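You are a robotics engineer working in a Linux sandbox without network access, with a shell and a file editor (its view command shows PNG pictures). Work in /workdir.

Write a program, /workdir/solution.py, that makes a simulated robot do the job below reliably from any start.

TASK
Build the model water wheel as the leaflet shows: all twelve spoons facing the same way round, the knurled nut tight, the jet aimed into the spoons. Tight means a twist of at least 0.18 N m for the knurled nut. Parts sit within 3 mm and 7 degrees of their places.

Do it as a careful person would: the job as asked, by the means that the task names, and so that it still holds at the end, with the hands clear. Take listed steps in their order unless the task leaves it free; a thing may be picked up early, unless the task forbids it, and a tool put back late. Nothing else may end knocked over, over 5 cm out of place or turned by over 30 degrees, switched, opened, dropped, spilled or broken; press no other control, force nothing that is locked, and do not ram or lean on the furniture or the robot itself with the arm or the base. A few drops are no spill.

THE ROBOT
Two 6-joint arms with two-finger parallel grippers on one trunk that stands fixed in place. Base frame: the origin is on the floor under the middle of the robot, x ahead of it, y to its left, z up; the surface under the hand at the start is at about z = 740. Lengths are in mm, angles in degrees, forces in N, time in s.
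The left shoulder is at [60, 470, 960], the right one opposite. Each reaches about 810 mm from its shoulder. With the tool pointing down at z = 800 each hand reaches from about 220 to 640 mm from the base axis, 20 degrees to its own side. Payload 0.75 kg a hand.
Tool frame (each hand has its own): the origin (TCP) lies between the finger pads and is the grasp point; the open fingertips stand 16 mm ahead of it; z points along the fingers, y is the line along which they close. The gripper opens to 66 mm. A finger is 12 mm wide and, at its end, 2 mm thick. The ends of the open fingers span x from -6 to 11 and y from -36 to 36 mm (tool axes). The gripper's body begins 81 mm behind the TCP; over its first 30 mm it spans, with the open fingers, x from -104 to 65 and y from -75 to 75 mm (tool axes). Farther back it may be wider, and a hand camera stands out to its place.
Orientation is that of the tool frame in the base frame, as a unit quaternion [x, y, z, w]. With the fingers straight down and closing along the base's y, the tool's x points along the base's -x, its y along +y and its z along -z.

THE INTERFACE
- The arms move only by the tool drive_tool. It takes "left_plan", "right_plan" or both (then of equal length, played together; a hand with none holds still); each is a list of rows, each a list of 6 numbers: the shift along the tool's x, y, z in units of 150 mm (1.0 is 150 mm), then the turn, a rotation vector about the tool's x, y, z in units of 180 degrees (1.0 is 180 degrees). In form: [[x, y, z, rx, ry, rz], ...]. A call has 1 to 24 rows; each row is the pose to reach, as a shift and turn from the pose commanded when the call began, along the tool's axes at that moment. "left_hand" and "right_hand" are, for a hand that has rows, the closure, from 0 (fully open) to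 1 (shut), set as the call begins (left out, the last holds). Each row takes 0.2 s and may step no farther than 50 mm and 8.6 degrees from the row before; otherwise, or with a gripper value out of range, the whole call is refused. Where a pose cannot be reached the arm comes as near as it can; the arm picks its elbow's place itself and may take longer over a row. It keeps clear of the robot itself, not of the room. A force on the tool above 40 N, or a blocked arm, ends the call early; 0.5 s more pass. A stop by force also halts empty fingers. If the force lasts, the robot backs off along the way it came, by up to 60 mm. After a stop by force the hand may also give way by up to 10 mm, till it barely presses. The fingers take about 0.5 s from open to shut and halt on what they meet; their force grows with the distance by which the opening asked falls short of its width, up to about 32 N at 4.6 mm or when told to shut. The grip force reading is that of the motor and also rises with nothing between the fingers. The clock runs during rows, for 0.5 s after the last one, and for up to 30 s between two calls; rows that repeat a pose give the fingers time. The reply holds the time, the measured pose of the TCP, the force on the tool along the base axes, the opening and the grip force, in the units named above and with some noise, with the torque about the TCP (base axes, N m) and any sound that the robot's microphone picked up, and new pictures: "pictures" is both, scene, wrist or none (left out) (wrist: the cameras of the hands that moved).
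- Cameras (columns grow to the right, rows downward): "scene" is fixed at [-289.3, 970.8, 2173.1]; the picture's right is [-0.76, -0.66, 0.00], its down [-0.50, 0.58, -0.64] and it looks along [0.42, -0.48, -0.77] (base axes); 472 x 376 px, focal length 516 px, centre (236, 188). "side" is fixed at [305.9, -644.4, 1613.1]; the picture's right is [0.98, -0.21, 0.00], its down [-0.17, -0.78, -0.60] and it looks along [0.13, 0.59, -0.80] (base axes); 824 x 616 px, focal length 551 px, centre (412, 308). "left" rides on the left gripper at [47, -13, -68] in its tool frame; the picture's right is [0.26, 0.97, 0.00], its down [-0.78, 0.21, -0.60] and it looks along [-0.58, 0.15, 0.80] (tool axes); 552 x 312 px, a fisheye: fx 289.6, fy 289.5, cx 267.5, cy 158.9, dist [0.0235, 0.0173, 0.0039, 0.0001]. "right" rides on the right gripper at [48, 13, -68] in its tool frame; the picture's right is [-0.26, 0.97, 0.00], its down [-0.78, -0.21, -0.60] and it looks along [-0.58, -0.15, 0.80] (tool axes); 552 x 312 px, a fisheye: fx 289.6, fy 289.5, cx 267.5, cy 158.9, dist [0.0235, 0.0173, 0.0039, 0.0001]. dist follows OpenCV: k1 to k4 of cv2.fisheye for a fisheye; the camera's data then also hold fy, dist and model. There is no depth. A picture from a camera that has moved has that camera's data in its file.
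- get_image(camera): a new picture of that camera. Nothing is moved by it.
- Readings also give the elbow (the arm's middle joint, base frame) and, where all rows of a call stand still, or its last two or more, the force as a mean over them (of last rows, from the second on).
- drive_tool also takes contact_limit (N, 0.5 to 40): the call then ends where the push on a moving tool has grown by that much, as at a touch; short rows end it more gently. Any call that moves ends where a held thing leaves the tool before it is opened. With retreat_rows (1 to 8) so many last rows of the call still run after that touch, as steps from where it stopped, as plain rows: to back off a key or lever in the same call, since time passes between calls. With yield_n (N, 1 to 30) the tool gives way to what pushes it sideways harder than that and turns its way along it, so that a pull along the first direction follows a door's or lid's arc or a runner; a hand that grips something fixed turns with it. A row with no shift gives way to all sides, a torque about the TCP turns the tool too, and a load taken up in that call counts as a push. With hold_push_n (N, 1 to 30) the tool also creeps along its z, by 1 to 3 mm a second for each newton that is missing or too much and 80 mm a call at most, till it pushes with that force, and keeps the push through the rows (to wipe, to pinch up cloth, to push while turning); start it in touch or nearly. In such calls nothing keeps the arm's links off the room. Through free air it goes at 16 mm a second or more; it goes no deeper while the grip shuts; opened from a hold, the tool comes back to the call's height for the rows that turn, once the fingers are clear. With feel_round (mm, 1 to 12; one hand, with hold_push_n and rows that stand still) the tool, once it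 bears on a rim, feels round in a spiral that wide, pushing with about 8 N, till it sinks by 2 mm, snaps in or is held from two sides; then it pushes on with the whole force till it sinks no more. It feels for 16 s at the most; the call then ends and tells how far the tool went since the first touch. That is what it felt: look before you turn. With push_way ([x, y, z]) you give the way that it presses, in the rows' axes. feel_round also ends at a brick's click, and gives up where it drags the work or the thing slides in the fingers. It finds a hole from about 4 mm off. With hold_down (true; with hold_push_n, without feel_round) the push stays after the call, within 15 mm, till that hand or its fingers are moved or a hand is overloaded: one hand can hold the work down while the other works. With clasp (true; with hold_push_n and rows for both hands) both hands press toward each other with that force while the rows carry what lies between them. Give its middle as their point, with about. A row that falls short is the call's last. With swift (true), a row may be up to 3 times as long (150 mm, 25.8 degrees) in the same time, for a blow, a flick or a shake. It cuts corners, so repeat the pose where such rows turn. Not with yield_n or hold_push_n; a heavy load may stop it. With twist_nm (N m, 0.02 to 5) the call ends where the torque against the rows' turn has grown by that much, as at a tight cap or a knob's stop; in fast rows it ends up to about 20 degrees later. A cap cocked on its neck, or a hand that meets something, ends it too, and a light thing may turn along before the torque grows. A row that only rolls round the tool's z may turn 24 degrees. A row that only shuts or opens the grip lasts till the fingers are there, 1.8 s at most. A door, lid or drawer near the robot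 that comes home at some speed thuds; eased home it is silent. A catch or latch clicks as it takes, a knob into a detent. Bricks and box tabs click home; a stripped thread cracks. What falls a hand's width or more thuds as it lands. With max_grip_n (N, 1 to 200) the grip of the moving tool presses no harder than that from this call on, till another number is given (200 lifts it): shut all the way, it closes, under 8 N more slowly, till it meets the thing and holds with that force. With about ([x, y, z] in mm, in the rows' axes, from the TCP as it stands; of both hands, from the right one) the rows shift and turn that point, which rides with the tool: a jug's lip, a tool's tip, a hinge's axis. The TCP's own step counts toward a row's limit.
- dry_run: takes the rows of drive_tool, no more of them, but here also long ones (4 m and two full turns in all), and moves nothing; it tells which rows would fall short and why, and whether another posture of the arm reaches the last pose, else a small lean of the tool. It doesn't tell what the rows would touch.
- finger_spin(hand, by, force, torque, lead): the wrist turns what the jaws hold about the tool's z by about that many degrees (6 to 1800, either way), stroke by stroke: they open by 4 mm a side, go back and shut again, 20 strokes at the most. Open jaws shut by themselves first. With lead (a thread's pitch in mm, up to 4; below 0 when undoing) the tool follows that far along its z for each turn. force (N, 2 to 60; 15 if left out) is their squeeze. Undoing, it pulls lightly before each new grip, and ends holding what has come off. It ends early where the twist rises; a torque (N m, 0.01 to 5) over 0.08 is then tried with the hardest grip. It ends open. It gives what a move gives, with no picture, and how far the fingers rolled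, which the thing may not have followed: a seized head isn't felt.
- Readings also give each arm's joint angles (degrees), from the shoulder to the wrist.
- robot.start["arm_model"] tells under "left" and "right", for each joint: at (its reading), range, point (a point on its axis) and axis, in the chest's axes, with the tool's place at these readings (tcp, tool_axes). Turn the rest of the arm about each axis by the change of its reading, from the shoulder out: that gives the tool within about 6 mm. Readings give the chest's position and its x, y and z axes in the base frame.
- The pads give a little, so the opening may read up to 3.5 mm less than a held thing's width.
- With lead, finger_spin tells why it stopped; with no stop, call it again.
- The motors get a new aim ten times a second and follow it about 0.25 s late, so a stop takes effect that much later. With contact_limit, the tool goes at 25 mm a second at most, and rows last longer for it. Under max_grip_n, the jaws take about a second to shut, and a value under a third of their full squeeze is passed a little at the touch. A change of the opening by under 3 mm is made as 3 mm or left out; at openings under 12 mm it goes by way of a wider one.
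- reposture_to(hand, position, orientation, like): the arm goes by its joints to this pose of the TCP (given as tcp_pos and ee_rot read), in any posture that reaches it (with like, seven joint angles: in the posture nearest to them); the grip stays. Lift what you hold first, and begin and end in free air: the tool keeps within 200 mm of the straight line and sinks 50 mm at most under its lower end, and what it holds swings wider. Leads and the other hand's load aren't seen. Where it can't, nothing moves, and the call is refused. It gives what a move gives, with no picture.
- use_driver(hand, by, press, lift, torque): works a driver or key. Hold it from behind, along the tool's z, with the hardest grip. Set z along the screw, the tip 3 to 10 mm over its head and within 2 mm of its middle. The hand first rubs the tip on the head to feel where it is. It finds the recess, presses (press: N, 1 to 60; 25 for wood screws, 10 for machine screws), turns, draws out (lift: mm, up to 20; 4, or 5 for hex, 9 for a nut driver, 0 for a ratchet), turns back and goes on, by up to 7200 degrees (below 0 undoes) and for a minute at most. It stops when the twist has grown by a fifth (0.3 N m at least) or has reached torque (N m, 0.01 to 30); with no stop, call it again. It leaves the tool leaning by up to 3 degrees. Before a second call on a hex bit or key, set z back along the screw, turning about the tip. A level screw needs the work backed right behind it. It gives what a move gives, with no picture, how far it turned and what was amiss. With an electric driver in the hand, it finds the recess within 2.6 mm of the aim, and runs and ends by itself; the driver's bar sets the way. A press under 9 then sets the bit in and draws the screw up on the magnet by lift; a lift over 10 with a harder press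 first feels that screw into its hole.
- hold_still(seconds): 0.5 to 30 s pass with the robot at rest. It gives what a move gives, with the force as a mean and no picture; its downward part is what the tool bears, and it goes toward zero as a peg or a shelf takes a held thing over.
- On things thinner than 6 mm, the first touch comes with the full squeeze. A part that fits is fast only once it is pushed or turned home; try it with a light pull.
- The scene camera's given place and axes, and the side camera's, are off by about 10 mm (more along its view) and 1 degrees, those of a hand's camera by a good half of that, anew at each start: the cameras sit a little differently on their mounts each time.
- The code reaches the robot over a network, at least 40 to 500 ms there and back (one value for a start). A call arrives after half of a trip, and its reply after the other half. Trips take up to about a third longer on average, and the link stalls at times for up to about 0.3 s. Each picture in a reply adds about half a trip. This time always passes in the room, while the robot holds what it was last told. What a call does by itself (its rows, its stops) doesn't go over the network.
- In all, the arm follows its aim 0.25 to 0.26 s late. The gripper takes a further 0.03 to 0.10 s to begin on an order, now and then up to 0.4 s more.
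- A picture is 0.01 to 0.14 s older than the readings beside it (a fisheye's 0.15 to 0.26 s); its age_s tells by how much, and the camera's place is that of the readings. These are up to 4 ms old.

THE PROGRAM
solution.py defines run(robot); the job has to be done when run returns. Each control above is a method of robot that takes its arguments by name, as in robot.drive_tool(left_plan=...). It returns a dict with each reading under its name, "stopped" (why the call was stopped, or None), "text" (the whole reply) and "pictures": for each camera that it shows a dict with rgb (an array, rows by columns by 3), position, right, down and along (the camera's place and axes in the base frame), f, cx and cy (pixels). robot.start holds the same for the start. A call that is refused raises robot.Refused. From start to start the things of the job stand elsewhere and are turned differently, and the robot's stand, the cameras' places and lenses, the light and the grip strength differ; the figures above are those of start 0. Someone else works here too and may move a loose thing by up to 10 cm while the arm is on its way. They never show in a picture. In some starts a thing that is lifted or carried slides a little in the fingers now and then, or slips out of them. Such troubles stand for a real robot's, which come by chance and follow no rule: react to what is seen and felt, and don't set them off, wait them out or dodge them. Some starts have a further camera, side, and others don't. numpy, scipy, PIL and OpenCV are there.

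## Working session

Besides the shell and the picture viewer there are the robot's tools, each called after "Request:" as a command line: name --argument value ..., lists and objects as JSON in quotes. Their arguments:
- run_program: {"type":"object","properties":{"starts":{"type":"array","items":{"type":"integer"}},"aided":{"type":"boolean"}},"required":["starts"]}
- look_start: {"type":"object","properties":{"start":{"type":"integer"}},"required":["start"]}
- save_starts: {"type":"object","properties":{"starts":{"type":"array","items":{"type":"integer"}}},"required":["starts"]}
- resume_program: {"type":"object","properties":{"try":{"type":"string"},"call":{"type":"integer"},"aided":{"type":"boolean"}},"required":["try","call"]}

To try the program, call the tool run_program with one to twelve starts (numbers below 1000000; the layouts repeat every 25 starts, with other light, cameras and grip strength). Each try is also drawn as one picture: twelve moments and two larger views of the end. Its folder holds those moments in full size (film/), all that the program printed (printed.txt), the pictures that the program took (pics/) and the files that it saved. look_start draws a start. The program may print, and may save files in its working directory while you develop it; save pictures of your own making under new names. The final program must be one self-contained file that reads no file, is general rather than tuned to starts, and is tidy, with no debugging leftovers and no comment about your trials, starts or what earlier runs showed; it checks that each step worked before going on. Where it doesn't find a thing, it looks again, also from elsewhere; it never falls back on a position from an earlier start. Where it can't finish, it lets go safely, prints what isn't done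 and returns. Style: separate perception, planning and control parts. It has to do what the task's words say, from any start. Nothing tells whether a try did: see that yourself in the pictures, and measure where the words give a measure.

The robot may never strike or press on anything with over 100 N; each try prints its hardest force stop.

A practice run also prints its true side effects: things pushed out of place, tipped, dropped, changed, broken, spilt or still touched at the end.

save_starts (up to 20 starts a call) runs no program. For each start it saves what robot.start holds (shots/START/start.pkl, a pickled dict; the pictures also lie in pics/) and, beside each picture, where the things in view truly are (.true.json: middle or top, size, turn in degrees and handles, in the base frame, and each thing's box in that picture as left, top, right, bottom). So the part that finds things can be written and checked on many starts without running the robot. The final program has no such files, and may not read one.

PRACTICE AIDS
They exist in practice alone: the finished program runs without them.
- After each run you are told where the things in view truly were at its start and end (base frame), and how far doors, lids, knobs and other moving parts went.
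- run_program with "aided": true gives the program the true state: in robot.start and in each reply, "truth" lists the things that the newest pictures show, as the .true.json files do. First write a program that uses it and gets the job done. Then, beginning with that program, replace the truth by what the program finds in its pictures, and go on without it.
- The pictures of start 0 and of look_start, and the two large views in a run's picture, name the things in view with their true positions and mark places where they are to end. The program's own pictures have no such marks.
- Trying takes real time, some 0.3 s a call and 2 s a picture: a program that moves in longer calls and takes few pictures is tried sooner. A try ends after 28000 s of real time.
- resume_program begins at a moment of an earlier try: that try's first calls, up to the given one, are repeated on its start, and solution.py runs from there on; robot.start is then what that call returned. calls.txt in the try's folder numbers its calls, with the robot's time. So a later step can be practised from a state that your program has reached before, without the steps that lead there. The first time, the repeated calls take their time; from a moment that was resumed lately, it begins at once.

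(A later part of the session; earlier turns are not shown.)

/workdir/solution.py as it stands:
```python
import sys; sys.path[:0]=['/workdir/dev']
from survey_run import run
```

```bash
cd /workdir; wc -l src/* dev/*; cat dev/go.sh; cat build.py
```

```text
    134 src/10_base.py
    224 src/20_shapes.py
     86 src/30_kit.py
    106 src/35_robot.py
    113 src/38_scene.py
    217 src/40_view.py
    249 src/50_find.py
    133 src/55_calibrate.py
     79 src/58_check.py
     97 src/60_space.py
     93 src/62_grips.py
    250 src/64_plan.py
    150 src/70_arm.py
    209 src/75_crew.py
    274 src/80_job.py
      0 dev/__pycache__
     12 dev/an1.py
      8 dev/an10.py
     26 dev/an11.py
     16 dev/an12.py
     21 dev/an13.py
      6 dev/an14.py
     16 dev/an15.py
     13 dev/an16.py
     35 dev/an2.py
     17 dev/an3.py
     31 dev/an4.py
     16 dev/an5.py
     28 dev/an6.py
     12 dev/an7.py
     36 dev/an8.py
     22 dev/an9.py
     61 dev/ba.py
     60 dev/collect.py
     26 dev/crop.py
      0 dev/dims.json
     66 dev/dims.py
      3 dev/e1.py
     41 dev/e2.py
     33 dev/e3.py
     13 dev/e4.py
     32 dev/e5.py
     21 dev/e6.py
     16 dev/e7.py
     20 dev/e8.py
     22 dev/e9.py
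      5 dev/ed.py
     23 dev/fake.py
      3 dev/go.sh
     51 dev/harness.py
     69 dev/kin.py
     39 dev/lib.py
      7 dev/m.py
     94 dev/main.py
     30 dev/probe2.py
     31 dev/probe3.py
    104 dev/sfm.py
      8 dev/show.py
      9 dev/survey_run.py
      8 dev/t1.py
     11 dev/t10.py
     12 dev/t11.py
     10 dev/t12.py
      7 dev/t2.py
     13 dev/t3.py
     15 dev/t4.py
      7 dev/t5.py
     12 dev/t6.py
     11 dev/t7.py
     13 dev/t8.py
     28 dev/t9.py
   3763 total
#!/bin/bash
# go.sh [resume ck] [upto]
printf "import sys; sys.path[:0]=['/workdir/dev']\nfrom main import start\ndef run(robot): start(robot,%s,%s)\n" "$([ -n "$1" ] && echo "'$1'" || echo None)" "${2:-99}" > /workdir/solution.py
import glob,sys
parts=[open(f).read().strip('\n') for f in sorted(glob.glob('/workdir/src/*.py'))]
open('/workdir/'+(sys.argv[1] if len(sys.argv)>1 else 'solution.py'),'w').write('\n\n\n'.join(parts)+'\n')wc: dev/__pycache__: Is a directory
```

```bash
cd /workdir; cat src/10_base.py src/20_shapes.py src/30_kit.py src/35_robot.py src/38_scene.py
```

```text
"""Builds the model water wheel with two arms.

Lengths are in mm and angles in degrees. A pose is a 4 x 4 matrix. The file has these parts: geometry, the models
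of the kit and of the robot, perception, planning, control, and the steps of the job.
"""
import copy
import itertools
from collections import namedtuple
from functools import cache, cached_property, partial

import cv2
import numpy as np
from scipy import fft, ndimage, optimize
from scipy.spatial.transform import Rotation

cv2.setNumThreads(1)

# ----------------------------------------------------------------------------------------------------------------
# Geometry
# ----------------------------------------------------------------------------------------------------------------

UP = np.array([0.0, 0.0, 1.0])


def shift(x, y=None, z=None):
    pose = np.eye(4)
    pose[:3, 3] = x if y is None else (x, y, z)
    return pose


def about_axis(axis, angle):
    c, s = np.cos(np.radians(angle)), np.sin(np.radians(angle))
    i, j = (axis + 1) % 3, (axis + 2) % 3
    pose = np.eye(4)
    pose[i, i], pose[i, j], pose[j, i], pose[j, j] = c, -s, s, c
    return pose


def rx(angle):
    return about_axis(0, angle)


def ry(angle):
    return about_axis(1, angle)


def rz(angle):
    return about_axis(2, angle)


def inverse(pose):
    out = np.eye(4)
    out[:3, :3] = pose[:3, :3].T
    out[:3, 3] = -pose[:3, :3].T @ pose[:3, 3]
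    return out


def apply(pose, points):
    return np.asarray(points) @ pose[:3, :3].T + pose[:3, 3]


def apply_each(poses, points):
    """Points at each of several poses."""
    poses = np.asarray(poses)
    return points @ poses[..., :3, :3].swapaxes(-1, -2) + poses[..., None, :3, 3]


def unit(vectors):
    vectors = np.asarray(vectors)
    return vectors / (np.sqrt((vectors * vectors).sum(-1, keepdims=True)) + 1e-12)


def cross(a, b):
    return a[..., [1, 2, 0]] * b[..., [2, 0, 1]] - a[..., [2, 0, 1]] * b[..., [1, 2, 0]]


def dot(a, b):
    return np.einsum('...i,...i->...', a, b)


def wrap(angle, period=360.0):
    return (angle + period / 2) % period - period / 2


def heading(vector):
    return np.degrees(np.arctan2(vector[1], vector[0]))


def levelled(pose):
    return shift(pose[:3, 3]) @ rz(heading(pose[:2, 0]))


def angle_between(a, b):
    return np.degrees(np.arccos(np.clip(unit(a) @ unit(b), -1, 1)))


def nudge(step):
    """The pose of a step (shift, rotation vector in degrees)."""
    pose = shift(step[:3])
    pose[:3, :3] = cv2.Rodrigues(np.radians(np.asarray(step[3:], float)))[0]
    return pose


def step_of(pose):
    """The inverse of nudge."""
    return np.r_[pose[:3, 3], Rotation.from_matrix(pose[:3, :3]).as_rotvec(degrees=True)]


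def step_between(a, b):
    """The step from pose a to pose b, along the axes of a."""
    return step_of(inverse(a) @ b)


def adjoint(pose):
    """Carries a small step along the axes of the pose into the frame in which the pose is given."""
    rot, out = pose[:3, :3], np.zeros((6, 6))
    out[:3, :3] = out[3:, 3:] = rot
    out[:3, 3:] = np.radians(cross(pose[:3, 3], rot.T).T)
    return out


def turn_about(point, turn):
    return shift(point) @ turn @ shift(-np.asarray(point))


def turn_onto(a, b):
    """The least turn that takes direction a to direction b."""
    return nudge(np.r_[0, 0, 0, unit(cross(np.asarray(a, float), np.asarray(b, float))) * angle_between(a, b)])


def poses_between(a, b, count):
    """Poses on the straight way from a to b, without a."""
    step = step_between(a, b)
    return [a @ nudge(step * (k + 1) / count) for k in range(count)]
# ----------------------------------------------------------------------------------------------------------------
# Shapes
# ----------------------------------------------------------------------------------------------------------------

FIELD_REACH = 15.0


class Solid:
    """A body given by a test for inner points and by points on its edges.

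    An edge point has a tangent (zero on a smooth surface) and the normals on its two sides.
    """

    def __init__(self, rows, inside):
        self.points, self.tangents, self.first, self.second = (np.concatenate(part) for part in zip(*rows))
        self.inside = inside

    def placed(self, pose):
        """The solid after a move, which may also stretch it."""
        back = np.linalg.inv(pose)
        row = (apply(pose, self.points), unit(self.tangents @ pose[:3, :3].T),
               unit(self.first @ back[:3, :3]), unit(self.second @ back[:3, :3]))
        return Solid([row], lambda points: self.inside(apply(back, points)))


def area_test(loops):
    """A test for points of the plane inside the first loop and outside the others."""
    low = loops[0].min(0) - 1
    size = np.ceil((loops[0].max(0) + 1 - low) * 4).astype(int)
    area = np.zeros(size[::-1], np.uint8)
    cv2.fillPoly(area, [np.round((loop - low) * 64).astype(np.int32) for loop in loops], 1, shift=4)

    def test(a, b):
        cols = np.clip(np.round((a - low[0]) * 4).astype(int), 0, size[0] - 1)
        rows = np.clip(np.round((b - low[1]) * 4).astype(int), 0, size[1] - 1)
        return area[rows, cols] > 0
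    return test


def sides_of(loop, hole=False):
    """For each side of a plane loop: its ends, its outward normal, the normal before it, and if it starts sharp."""
    after = np.roll(loop, -1, 0)
    counter_clockwise = (loop[:, 0] * after[:, 1] - loop[:, 1] * after[:, 0]).sum() > 0
    normals = unit((after - loop)[:, ::-1] * [1, -1]) * (1 if counter_clockwise != hole else -1)
    before = np.roll(normals, 1, 0)
    return zip(loop, after, normals, before, dot(normals, before) < 0.93)


def spaced(a, b, spacing):
    count = max(1, int(round(np.linalg.norm(np.subtract(b, a)) / spacing)))
    return np.asarray(a, float) + np.outer((np.arange(count) + 0.5) / count, np.subtract(b, a))


def edge_row(points, tangent, first, second):
    return tuple(np.broadcast_to(np.asarray(part, float), points.shape) for part in (points, tangent, first, second))


def prism(loops, low, high, spacing=2.5):
    """An outline with holes, drawn out along z."""
    loops = [np.array(loop, float) for loop in loops]
    rows = []
    for index, loop in enumerate(loops):
        for a, b, normal, before, sharp in sides_of(loop, index > 0):
            for z, cap in ((low, -UP), (high, UP)):
                rows.append(edge_row(spaced([*a, z], [*b, z], spacing), unit([*(b - a), 0]), [*normal, 0], cap))
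            rows.append(edge_row(spaced([*a, low], [*a, high], spacing), UP * sharp, [*normal, 0], [*before, 0]))
    test = area_test(loops)
    return Solid(rows, lambda p: test(p[:, 0], p[:, 1]) & (p[:, 2] >= low) & (p[:, 2] <= high))


def lathe(profile, spacing=2.5):
    """A closed profile (radius, height) turned about z."""
    profile = np.array(profile, float)
    rows = []

    def ring(vector, angles):
        return np.c_[vector[0] * np.cos(angles), vector[0] * np.sin(angles), np.full(len(angles), vector[1])]

    for a, b, normal, before, sharp in sides_of(profile):
        if a[0] > 0:
            angles = np.linspace(0, 2 * np.pi, max(8, int(round(2 * np.pi * a[0] / spacing))), endpoint=False)
            rows.append((ring(a, angles), ring([sharp, 0], angles + np.pi / 2), ring(normal, angles),
                         ring(before, angles)))
        if abs(normal[0]) > 0.3 and a[0] + b[0] > 0 and np.linalg.norm(b - a) > 1.2:
            angles = np.linspace(0, 2 * np.pi, 36, endpoint=False)
            for point in spaced(a, b, spacing):
                rows.append((ring(point, angles), np.zeros((36, 3)), ring(normal, angles - np.pi / 36),
                             ring(normal, angles + np.pi / 36)))
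    test = area_test([profile])
    return Solid(rows, lambda p: test(np.hypot(p[:, 0], p[:, 1]), p[:, 2]))


def loft(sections, spacing=2.5):
    """A body through rectangles (z, least x, most x, least y, most y), given by falling z."""
    sections = np.array(sections, float)
    loops = [np.array([(a, c, z), (b, c, z), (b, d, z), (a, d, z)]) for z, a, b, c, d in sections]
    rows = []
    for index, (upper, lower) in enumerate(zip(loops, loops[1:])):
        along = np.roll(upper, -1, 0) - upper
        normals = unit(cross(lower - upper, along))
        for k in range(4):
            rows.append(edge_row(spaced(upper[k], lower[k], spacing), unit(lower[k] - upper[k]), normals[k],
                                 normals[k - 1]))
            if index == 0:
                rows.append(edge_row(spaced(upper[k], upper[k] + along[k], spacing / 2), unit(along[k]), normals[k], UP))

    def inside(points):
        a, b, c, d = (np.interp(-points[:, 2], -sections[:, 0], bound) for bound in sections.T[1:])
        x, y, z = points.T
        return (x >= a) & (x <= b) & (y >= c) & (y <= d) & (z <= sections[0, 0]) & (z >= sections[-1, 0])
    return Solid(rows, inside)


def rectangle(length, width, x=0.0, y=0.0):
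    return [(x + a * length / 2, y + b * width / 2) for a, b in ((-1, -1), (1, -1), (1, 1), (-1, 1))]


def circle(radius, count=24):
    angles = np.linspace(0, 2 * np.pi, count, endpoint=False)
    return radius * np.c_[np.cos(angles), np.sin(angles)]


def block(length, width, low, high, x=0.0, y=0.0, spacing=2.5):
    return prism([rectangle(length, width, x, y)], low, high, spacing)


def tube(inner, outer, low, high, spacing=2.5):
    return lathe([(inner, low), (outer, low), (outer, high), (inner, high)], spacing)


class Shape:
    """A rigid thing made of solids: its edges, and the space that it fills."""

    def __init__(self, name, solids, cell=1.0, mass=0.0):
        self.name, self.solids, self.cell, self.mass = name, solids, cell, mass
        self.points, self.tangents, self.first, self.second = (
            np.concatenate([getattr(solid, name) for solid in solids]).astype(np.float32)
            for name in ('points', 'tangents', 'first', 'second'))
        self.sharp = self.tangents.any(1)
        self.low, self.high = self.points.min(0) - 2 * cell, self.points.max(0) + 2 * cell
        self.centre = (self.low + self.high) / 2
        self.radius = float(np.linalg.norm(self.points - self.centre, axis=1).max())

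    @cached_property
    def filled(self):
        grid = np.zeros(np.ceil((self.high - self.low) / self.cell).astype(int), bool)
        for solid in self.solids:
            first = ((solid.points.min(0) - self.low) / self.cell - 1).astype(int)
            last = np.minimum(((solid.points.max(0) - self.low) / self.cell + 2).astype(int), grid.shape)
            part = grid[tuple(slice(a, b) for a, b in zip(first, last))]
            cells = np.indices(part.shape[1:]).reshape(2, -1).T
            for index, layer in enumerate(part):
                points = (np.c_[np.full(len(cells), index), cells] + first + 0.5) * self.cell + self.low
                layer |= solid.inside(points).reshape(layer.shape)
        return grid

    @cached_property
    def skin(self):
        """Points that cover the surface."""
        cells = np.argwhere(self.filled & ~ndimage.binary_erosion(self.filled))
        _, kept = np.unique((cells * self.cell // 3).astype(int) @ [1 << 20, 1 << 10, 1], return_index=True)
        return np.r_[(cells[kept] + 0.5) * self.cell + self.low, self.points[self.sharp]].astype(np.float32)

    @cached_property
    def outline(self):
        """Fewer points of the surface, a few hundred, with the outermost among them."""
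        points = self.skin[np.argsort(-np.linalg.norm(self.skin - self.centre, axis=1))]
        return points[np.unique((points // (self.radius / 9)).astype(int) @ [1 << 20, 1 << 10, 1], return_index=True)[1]]

    @cached_property
    def inner(self):
        """Some points spread through the inside."""
        cells = np.argwhere(self.filled)
        return (cells[np.random.default_rng(0).integers(len(cells), size=200)] + 0.5) * self.cell + self.low

    @cached_property
    def field(self):
        """The distance to the surface (below zero inside), on a grid that reaches beyond the shape."""
        grid = np.pad(self.filled, int(np.ceil(FIELD_REACH / self.cell)))
        outside, inside = ndimage.distance_transform_edt(~grid), ndimage.distance_transform_edt(grid)
        return (np.where(grid, 0.5 - inside, outside - 0.5) * self.cell).astype(np.float32)

    def distances(self, points):
        """How far points are from the surface; FIELD_REACH at the most."""
        cells = (points - self.low) / self.cell + np.ceil(FIELD_REACH / self.cell) - 0.5
        near = ((cells > 0) & (cells < np.array(self.field.shape) - 1)).all(-1)
        out = np.full(near.shape, FIELD_REACH)
        out[near] = np.minimum(ndimage.map_coordinates(self.field, cells[near].T, order=1), FIELD_REACH)
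        return out

    def holds(self, points):
        cells = ((points - self.low) / self.cell).astype(np.int32)
        np.clip(cells, 0, np.array(self.filled.shape) - 1, out=cells)
        return self.filled[cells[..., 0], cells[..., 1], cells[..., 2]]

    def hides(self, points, eye):
        """Which points are behind the shape as seen from the eye (all in the shape's frame)."""
        way = unit(eye - points).astype(np.float32)
        with np.errstate(divide='ignore', invalid='ignore'):
            a, b = (self.low - points) / way, (self.high - points) / way
        enter, leave = np.maximum(np.minimum(a, b).max(1), 1.2), np.maximum(a, b).min(1)
        hidden = np.zeros(len(points), bool)
        rays = np.flatnonzero(leave > enter)
        if len(rays):
            lengths = (leave - enter)[rays]
            steps = np.linspace(0, 1, int(np.clip(lengths.max() / 2, 3, 32)), dtype=np.float32) ** 1.4
            along = enter[rays, None] + lengths[:, None] * steps
            hidden[rays] = self.holds(points[rays, None] + way[rays, None] * along[..., None]).any(1)
        return hidden

    def edges(self, eye, most=None):
        """The edge points seen from the eye (in the shape's frame): their numbers, and the way across the edge."""
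        sight = unit(eye.astype(np.float32) - self.points)
        first, second = dot(self.first, sight), dot(self.second, sight)
        ids = np.flatnonzero((first * second < 0) | (self.sharp & (first > 0) & (second > 0)))
        if most and len(ids) > 1.5 * most:
            ids = ids[np.linspace(0, len(ids) - 1, int(1.5 * most)).astype(int)]
        sight, middle = sight[ids], self.first[ids] + self.second[ids]
        across = np.where(self.sharp[ids, None], cross(self.tangents[ids], sight),
                          middle - dot(middle, sight)[:, None] * sight)
        across *= np.where(dot(across, middle) < 0, -1, 1)[:, None]
        clear = self.first[ids] * (first[ids, None] > -0.1) + self.second[ids] * (second[ids, None] > -0.1)
        seen = (dot(across, across) > 0.05) & ~self.hides(self.points[ids] + 0.9 * self.cell * clear, eye)
        return ids[seen], unit(across[seen])
# ----------------------------------------------------------------------------------------------------------------
# The kit
# ----------------------------------------------------------------------------------------------------------------

TABLE = 740.0
MAT = 10.0
SLOTS = 12
BOSS_TOP, AXLE_TOP, SOCKET_TOP = 33.6, 106.0, 39.0
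SOCKET, HOLDER = (-93.3, 104.4), (22.3, -88.1)
CRADLES = list(itertools.product((-103.4, 26.6), range(-100, 101, 40)))
FLANGE_TOP, SLOT_FLOOR, DRUM_TOP, THREAD_TOP, HUB_TOP = 5.8, 8.3, 21.85, 52.0, 69.0
COVER_TOP, WASHER_HEIGHT, NUT_HEIGHT, PULLEY_HEIGHT, PEG_LENGTH = 16.0, 8.0, 12.0, 18.0, 18.2
THREAD_START, PITCH = 46.3, 2.0
ROOT_RADIUS, STEM_HEIGHT, STEM_WIDTH = 35.25, 13.8, 6.1


def rack_shape():
    solids = [block(299, 259, 0, MAT, spacing=5)]
    for x, y in CRADLES:
        solids.append(block(43.2, 18.2, MAT, MAT + 5.7, x, y, 3))
        solids += [block(9.8, 4.4, MAT + 5.7, MAT + 12.5, x - 3.5, y + side, 3) for side in (-5.87, 5.87)]
    return Shape('rack', solids, 1.5)


def tray_shape():
    holder = prism([rectangle(40.2, 40.2, *HOLDER), rectangle(18.6, 18.6, *HOLDER)], MAT, MAT + 20)
    pegs = [tube(0, radius, MAT, MAT + height).placed(shift(x, y, 0))
            for x, y, radius, height in ((-45, -29.9, 10.4, 8.2), (-115.3, -37.8, 4.9, 6.5), (105.3, -92, 7, 8.1))]
    return Shape('tray', [block(299.7, 260, 0, MAT, spacing=5), holder, *pegs], 2.0)


def stand_shape():
    board = 19.3
    return Shape('stand', [
        block(240, 260, 0, board, spacing=5), lathe([(0, board), (30, board), (22, BOSS_TOP), (0, BOSS_TOP)]),
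        lathe([(0, BOSS_TOP), (5.9, BOSS_TOP), (5.9, 100.6), (3.2, AXLE_TOP), (0, AXLE_TOP)]),
        prism([rectangle(39.4, 39.4, *SOCKET), rectangle(18.8, 18.8, *SOCKET)], board, SOCKET_TOP)], 2.0)


def hub_shape():
    drum, neck, pocket, inner, outer, bore = 52.05, 3.36, 6.28, 34.9, 42.55, 6.0
    slot = [(outer, -neck), (outer, -pocket), (inner, -pocket), (inner, pocket), (outer, pocket), (outer, neck)]
    first = np.arcsin(neck / drum)
    rim = [(drum * np.cos(a), drum * np.sin(a)) for a in np.linspace(first, 2 * np.pi / SLOTS - first, 5)]
    outline = np.concatenate([np.array(slot + rim) @ rz(360 / SLOTS * k)[:2, :2].T for k in range(SLOTS)])
    return Shape('hub', [tube(bore, 76.3, 0, FLANGE_TOP, 3.5), tube(bore, drum, FLANGE_TOP, SLOT_FLOOR, 3.5),
                         prism([outline], SLOT_FLOOR, DRUM_TOP),
                         tube(bore, 11.8, DRUM_TOP, 37.4), tube(bore, 11.8, 37.4, THREAD_TOP),
                         prism([rectangle(16.5, 16.5), circle(bore, 18)], THREAD_TOP, HUB_TOP)], mass=0.17)


def spoon_shape():
    """Along x from the root; it stands in the wheel with z up, and its bowl opens towards -y."""
    width, length, depth, wall = 13.65, 15.8, 10.3, 1.8
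    angles = np.radians(np.linspace(0, 90, 8))
    profile = np.r_[np.c_[np.sin(angles) * width, -np.cos(angles) * depth],
                    np.c_[np.sin(angles) * (width - wall), -np.cos(angles) * (depth - wall)][::-1]]
    bowl = lathe(profile, 2).placed(shift(59.5, -3.5, 0) @ np.diag([length / width, 1, 1, 1]) @ rx(90))
    half = STEM_HEIGHT / 2
    return Shape('spoon', [block(7, 12, -half, half, 3.5, spacing=1.5),
                           block(36.4, STEM_WIDTH, -half, half, 25.2, spacing=2), bowl], 0.75, 0.045)


def pulley_shape():
    half, hole = PULLEY_HEIGHT / 2, rectangle(17.3, 17.3)
    return Shape('pulley', [prism([circle(27, 60), hole], -half, 3.5 - half),
                            prism([circle(22, 48), hole], 3.5 - half, half - 3.5),
                            prism([circle(27, 60), hole], half - 3.5, half)])


def nozzle_shape():
    """A block on a square peg; the jet leaves along x."""
    return Shape('nozzle', [block(24.1, 25, 0, 28.8, spacing=2), block(18.1, 18.1, -PEG_LENGTH, 0, spacing=2),
                            lathe([(0, 0), (10, 0), (3.8, 22.3), (0, 22.3)], 2).placed(shift(12, 0, 15.6) @ ry(90)),
                            tube(0, 5.7, 0, 13.1, 2).placed(shift(-12, 0, 15.6) @ ry(-90))])


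RACK, TRAY, STAND, HUB = rack_shape(), tray_shape(), stand_shape(), hub_shape()
SPOON, PULLEY, NOZZLE = spoon_shape(), pulley_shape(), nozzle_shape()
WASHER = Shape('washer', [tube(6.2, 20, -WASHER_HEIGHT / 2, WASHER_HEIGHT / 2, 2)])
NUT = Shape('nut', [tube(12, 22.4, -NUT_HEIGHT / 2, NUT_HEIGHT / 2, 2)])
COVER = Shape('cover', [lathe([(12, 0), (52.1, 0), (52.1, 3.8), (23.8, 3.8), (23.8, COVER_TOP), (12, COVER_TOP)])])

# Where the kit keeps parts, by their shape and that of the mat.
HOMES = {(SPOON, RACK): [shift(x - 18.1, y, MAT + 14.4) for x, y in CRADLES],
         (NOZZLE, TRAY): [shift(*HOLDER, MAT + 20) @ rz(yaw) for yaw in range(0, 360, 90)]}
# ----------------------------------------------------------------------------------------------------------------
# The robot
# ----------------------------------------------------------------------------------------------------------------

LEFT, RIGHT = 'left', 'right'
INWARD = {LEFT: -1, RIGHT: 1}
SHOULDERS = {LEFT: np.array([60.0, 470.0, 960.0]), RIGHT: np.array([60.0, -470.0, 960.0])}
ELBOW, FOREARM, HAND = np.array([60.0, 0.0, 300.0]), 300.0, 199.8
LEAST_JOINTS = np.array([-110.0, -85.0, 28.0, -125.0, 13.0, -173.0])
MOST_JOINTS = np.array([110.0, 66.0, 165.0, 125.0, 120.0, 173.0])
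JOINT_AXES = np.array([2, 1, 1, 2, 1, 2])
FULL_GAP = 66.0


def joint_frames(side, joints):
    """The frames of the six joints, each after its turn, and that of the tool."""
    frames = [shift(SHOULDERS[side]) @ rz(joints[0])]
    for link in (ry(joints[1]), shift(ELBOW) @ ry(joints[2]), shift(0, 0, FOREARM) @ rz(joints[3]), ry(joints[4]),
                 rz(joints[5]), shift(0, 0, HAND)):
        frames.append(frames[-1] @ link)
    return np.array(frames)


def tool_pose(side, joints):
    return joint_frames(side, joints)[-1]


def solve_joints(side, poses):
    """The joint angles for poses of the tool, with the elbow up and the wrist bent down; NaN where it is too far."""
    wrist = poses[..., :3, 3] - HAND * poses[..., :3, 2] - SHOULDERS[side]
    upper, crook = np.linalg.norm(ELBOW), np.arctan2(ELBOW[0], ELBOW[2])
    cosine = (dot(wrist, wrist) - upper ** 2 - FOREARM ** 2) / (2 * upper * FOREARM)
    bend = np.arccos(np.where(abs(cosine) <= 1, cosine, np.nan))
    swing = np.arctan2(wrist[..., 1], wrist[..., 0])
    lift = (np.arctan2(np.hypot(wrist[..., 0], wrist[..., 1]), wrist[..., 2])
            - np.arctan2(FOREARM * np.sin(bend), upper + FOREARM * cosine))
    level = np.stack([np.cos(swing), np.sin(swing), 0 * swing], -1)
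    along = level * np.sin(lift + bend)[..., None] + UP * np.cos(lift + bend)[..., None]
    sideways = cross(UP, level)
    turn = np.stack([cross(sideways, along), sideways, along], -2) @ poses[..., :3, :3]
    return np.degrees(np.stack([swing, lift - crook, bend + crook, np.arctan2(turn[..., 1, 2], turn[..., 0, 2]),
                                np.arccos(np.clip(turn[..., 2, 2], -1, 1)),
                                np.arctan2(turn[..., 2, 1], -turn[..., 2, 0])], -1))


def joint_room(joints):
    """How far the joints are from the ends of the ranges that are used."""
    return np.nan_to_num(np.minimum(joints - LEAST_JOINTS, MOST_JOINTS - joints).min(-1), nan=-180.0)


def weight_torques(side, joints, load=0.0):
    """The torques (N m) that the arm's own weight and a load (kg) put on its joints."""
    frames = joint_frames(side, joints)
    axes, torques = frames[np.arange(6), :3, JOINT_AXES], np.zeros(6)
    for link, mass, centre in ((1, 0.8, ELBOW / 2), (2, 0.7, (0, 0, 170)), (4, 0.15, (0, 0, 45)),
                               (5, 0.65, (-12, 0, 100)), (5, load, (0, 0, HAND + 15))):
        levers = apply(frames[link], centre) - frames[:link + 1, :3, 3]
        torques[:link + 1] -= 9.81e-3 * mass * cross(axes[:link + 1], levers)[:, 2]
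    return torques


def sag_and_friction(side, joints, load):
    """How far (degrees) the joints hang below their commands, and how far friction holds them back."""
    torques = weight_torques(side, joints, load)
    return (np.array([0, 0.22, -0.1, 0, 0, 0]) + [0, 0.175, 0.12, 0.8, 0.6, 0] * torques,
            np.array([0.16, 0.55, 0.25, 0.14, 0.26, 0.18]) + [0, 0.095, 0.05, 0, 0, 0] * abs(torques))


def pointing(bearing, lean, roll):
    """The tool's orientation: down, leaning out along a bearing, and rolled about its own z."""
    return rz(bearing) @ ry(180 - lean) @ rz(roll)


def bearing_of(side, point):
    return heading(point - SHOULDERS[side])


FINGER_SECTIONS = np.array([(15.15, -1.43, 8.59, 0.16, 1.39), (-36, -20.1, 18.42, 5.4, 25), (-47, -25, 28.5, 6, 28),
                            (-62, -29, 29, 6, 28.5), (-81, -24, 24, 6, 28.5)])
FINGER = Shape('finger', [loft(FINGER_SECTIONS)])
FINGER_END = Shape('finger', [loft(FINGER_SECTIONS[:2], 2.0)], 0.5)
PALM = Shape('palm', [block(56, 150, -115, -81, spacing=14), block(80, 70, -200, -115, spacing=16),
                      block(45, 54, -115, -56, 43, spacing=12), block(80, 54, -135, -81, -64, spacing=14)], 3.0)
ARM_LINK = Shape('forearm', [block(70, 80, 0, FOREARM + 30, spacing=25)], 5.0)


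def finger_ring(z, count=4):
    """Points round a finger at one height."""
    a, b, c, d = (np.interp(-z, -FINGER_SECTIONS[:, 0], bound) for bound in FINGER_SECTIONS.T[1:])
    along = np.linspace(a, b, count)
    return np.c_[np.r_[along, b, along[::-1], a], np.repeat([c, (c + d) / 2, d, (c + d) / 2], [count, 1, count, 1]),
                 np.full(2 * count + 2, z)]


FINGER_RINGS = np.array([finger_ring(z) for z in (15.1, 12, 9, 5, 1, -4, -9, -15, -21, -28, -36, -42, -47, -55, -62, -72)])
FINGER_POINTS = FINGER_RINGS.reshape(-1, 3)
FINGER_SLABS = np.concatenate([FINGER_RINGS[:-2], FINGER_RINGS[1:-1]], 1)


def finger_poses(gap):
    """Where the two fingers are in the tool's frame; the second is the mirror image of the first."""
    return shift(0, gap / 2, 0), np.diag([1.0, -1.0, 1.0, 1.0]) @ shift(0, gap / 2, 0)


def finger_points(gap):
    return np.concatenate([apply(pose, FINGER_POINTS) for pose in finger_poses(gap)])
# ----------------------------------------------------------------------------------------------------------------
# The scene
# ----------------------------------------------------------------------------------------------------------------


class Trouble(Exception):
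    """A step did not go as it should."""


class Astray(Trouble):
    """A thing is not where the scene has it."""

    def __init__(self, thing, message):
        super().__init__(message)
        self.thing = thing


class Thing:
    """A shape at a pose.

    merit says how well the pictures bore it out, base is the thing on which it is seated, and riders are things
    (in its own frame) that are taken as one with it.
    """

    def __init__(self, shape, pose, base=None, riders=()):
        self.shape, self.pose, self.base, self.riders, self.merit = shape, pose, base, riders, 1.0

    def at(self, pose):
        return Thing(self.shape, pose, riders=self.riders)

    def pieces(self):
        return [self] + [rider.at(self.pose @ rider.pose) for rider in self.riders]

    @property
    def place(self):
        return self.pose[:3, 3]

    @property
    def centre(self):
        return apply(self.pose, self.shape.centre)


def distances_to(things, points):
    """How far points are from the nearest of the things, up to FIELD_REACH."""
    flat = points.reshape(-1, 3)
    gaps, (x, y, z) = np.full(len(flat), FIELD_REACH), np.ascontiguousarray(flat.T)
    for thing in things:
        centre = thing.centre
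        reach = abs(thing.pose[:3, :3]) @ (thing.shape.high - thing.shape.low) / 2 + FIELD_REACH
        near = np.flatnonzero(abs(z - centre[2]) < reach[2])
        near = near[(abs(x[near] - centre[0]) < reach[0]) & (abs(y[near] - centre[1]) < reach[1])]
        if len(near):
            gaps[near] = np.minimum(gaps[near], thing.shape.distances(apply(inverse(thing.pose), flat[near])))
    return gaps.reshape(points.shape[:-1])


class Scene:
    """What is known of the table. Till it has been surveyed, the hands stay above all that may be on it.

    middle is the point between the two mats; the table and the leaflet are placed by it.
    """

    def __init__(self):
        self.things = []
        self.floor = TABLE + AXLE_TOP + 5
        self.middle = np.array([400.0, -40.0])

    def furnish(self, rack, tray, stand):
        self.things += [rack, tray, stand]
        self.floor, self.middle = TABLE, (rack.place + tray.place)[:2] / 2

    @property
    def bounds(self):
        return self.middle + np.array([[-225.0, -590.0], [400.0, 590.0]])

    def all(self, shape):
        return [thing for thing in self.things if thing.shape is shape]

    def loose(self, shape):
        return [thing for thing in self.all(shape) if thing.base is None]

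    def seated(self, shape):
        return [thing for thing in self.all(shape) if thing.base is not None]

    def without(self, *things):
        return [thing for thing in self.things if thing not in things]

    def borne_by(self, base):
        """All that is seated on a thing, or on what is seated on it."""
        own = [thing for thing in self.things if thing.base is base]
        return own + [thing for one in own for thing in self.borne_by(one)]

    def laden(self, base):
        """A copy of a thing, with all that it bears as its riders."""
        riders = [thing.at(inverse(base.pose) @ thing.pose) for thing in self.borne_by(base)]
        return Thing(base.shape, base.pose, riders=riders)

    def move(self, base, pose):
        """Moves a thing, and all that it bears."""
        move = pose @ inverse(base.pose)
        for thing in (base, *self.borne_by(base)):
            thing.pose = move @ thing.pose

    def off_leaflet(self, points):
        """How far points are from the space in which the leaflet leans."""
        x, y, z = np.moveaxis(points - [*self.middle, TABLE], -1, 0)
        return np.maximum(0.87 * (170 - x) + 0.5 * z, abs(y) - 265)

    def room(self, points, things):
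        """How far points are from the table, the robot's platform, the leaflet and some things, up to FIELD_REACH."""
        platform = np.maximum(points[..., 0] - 188, points[..., 2] - 838)
        fixtures = np.minimum.reduce([points[..., 2] - self.floor, platform, self.off_leaflet(points)])
        return np.minimum(fixtures, distances_to(things, points))
```

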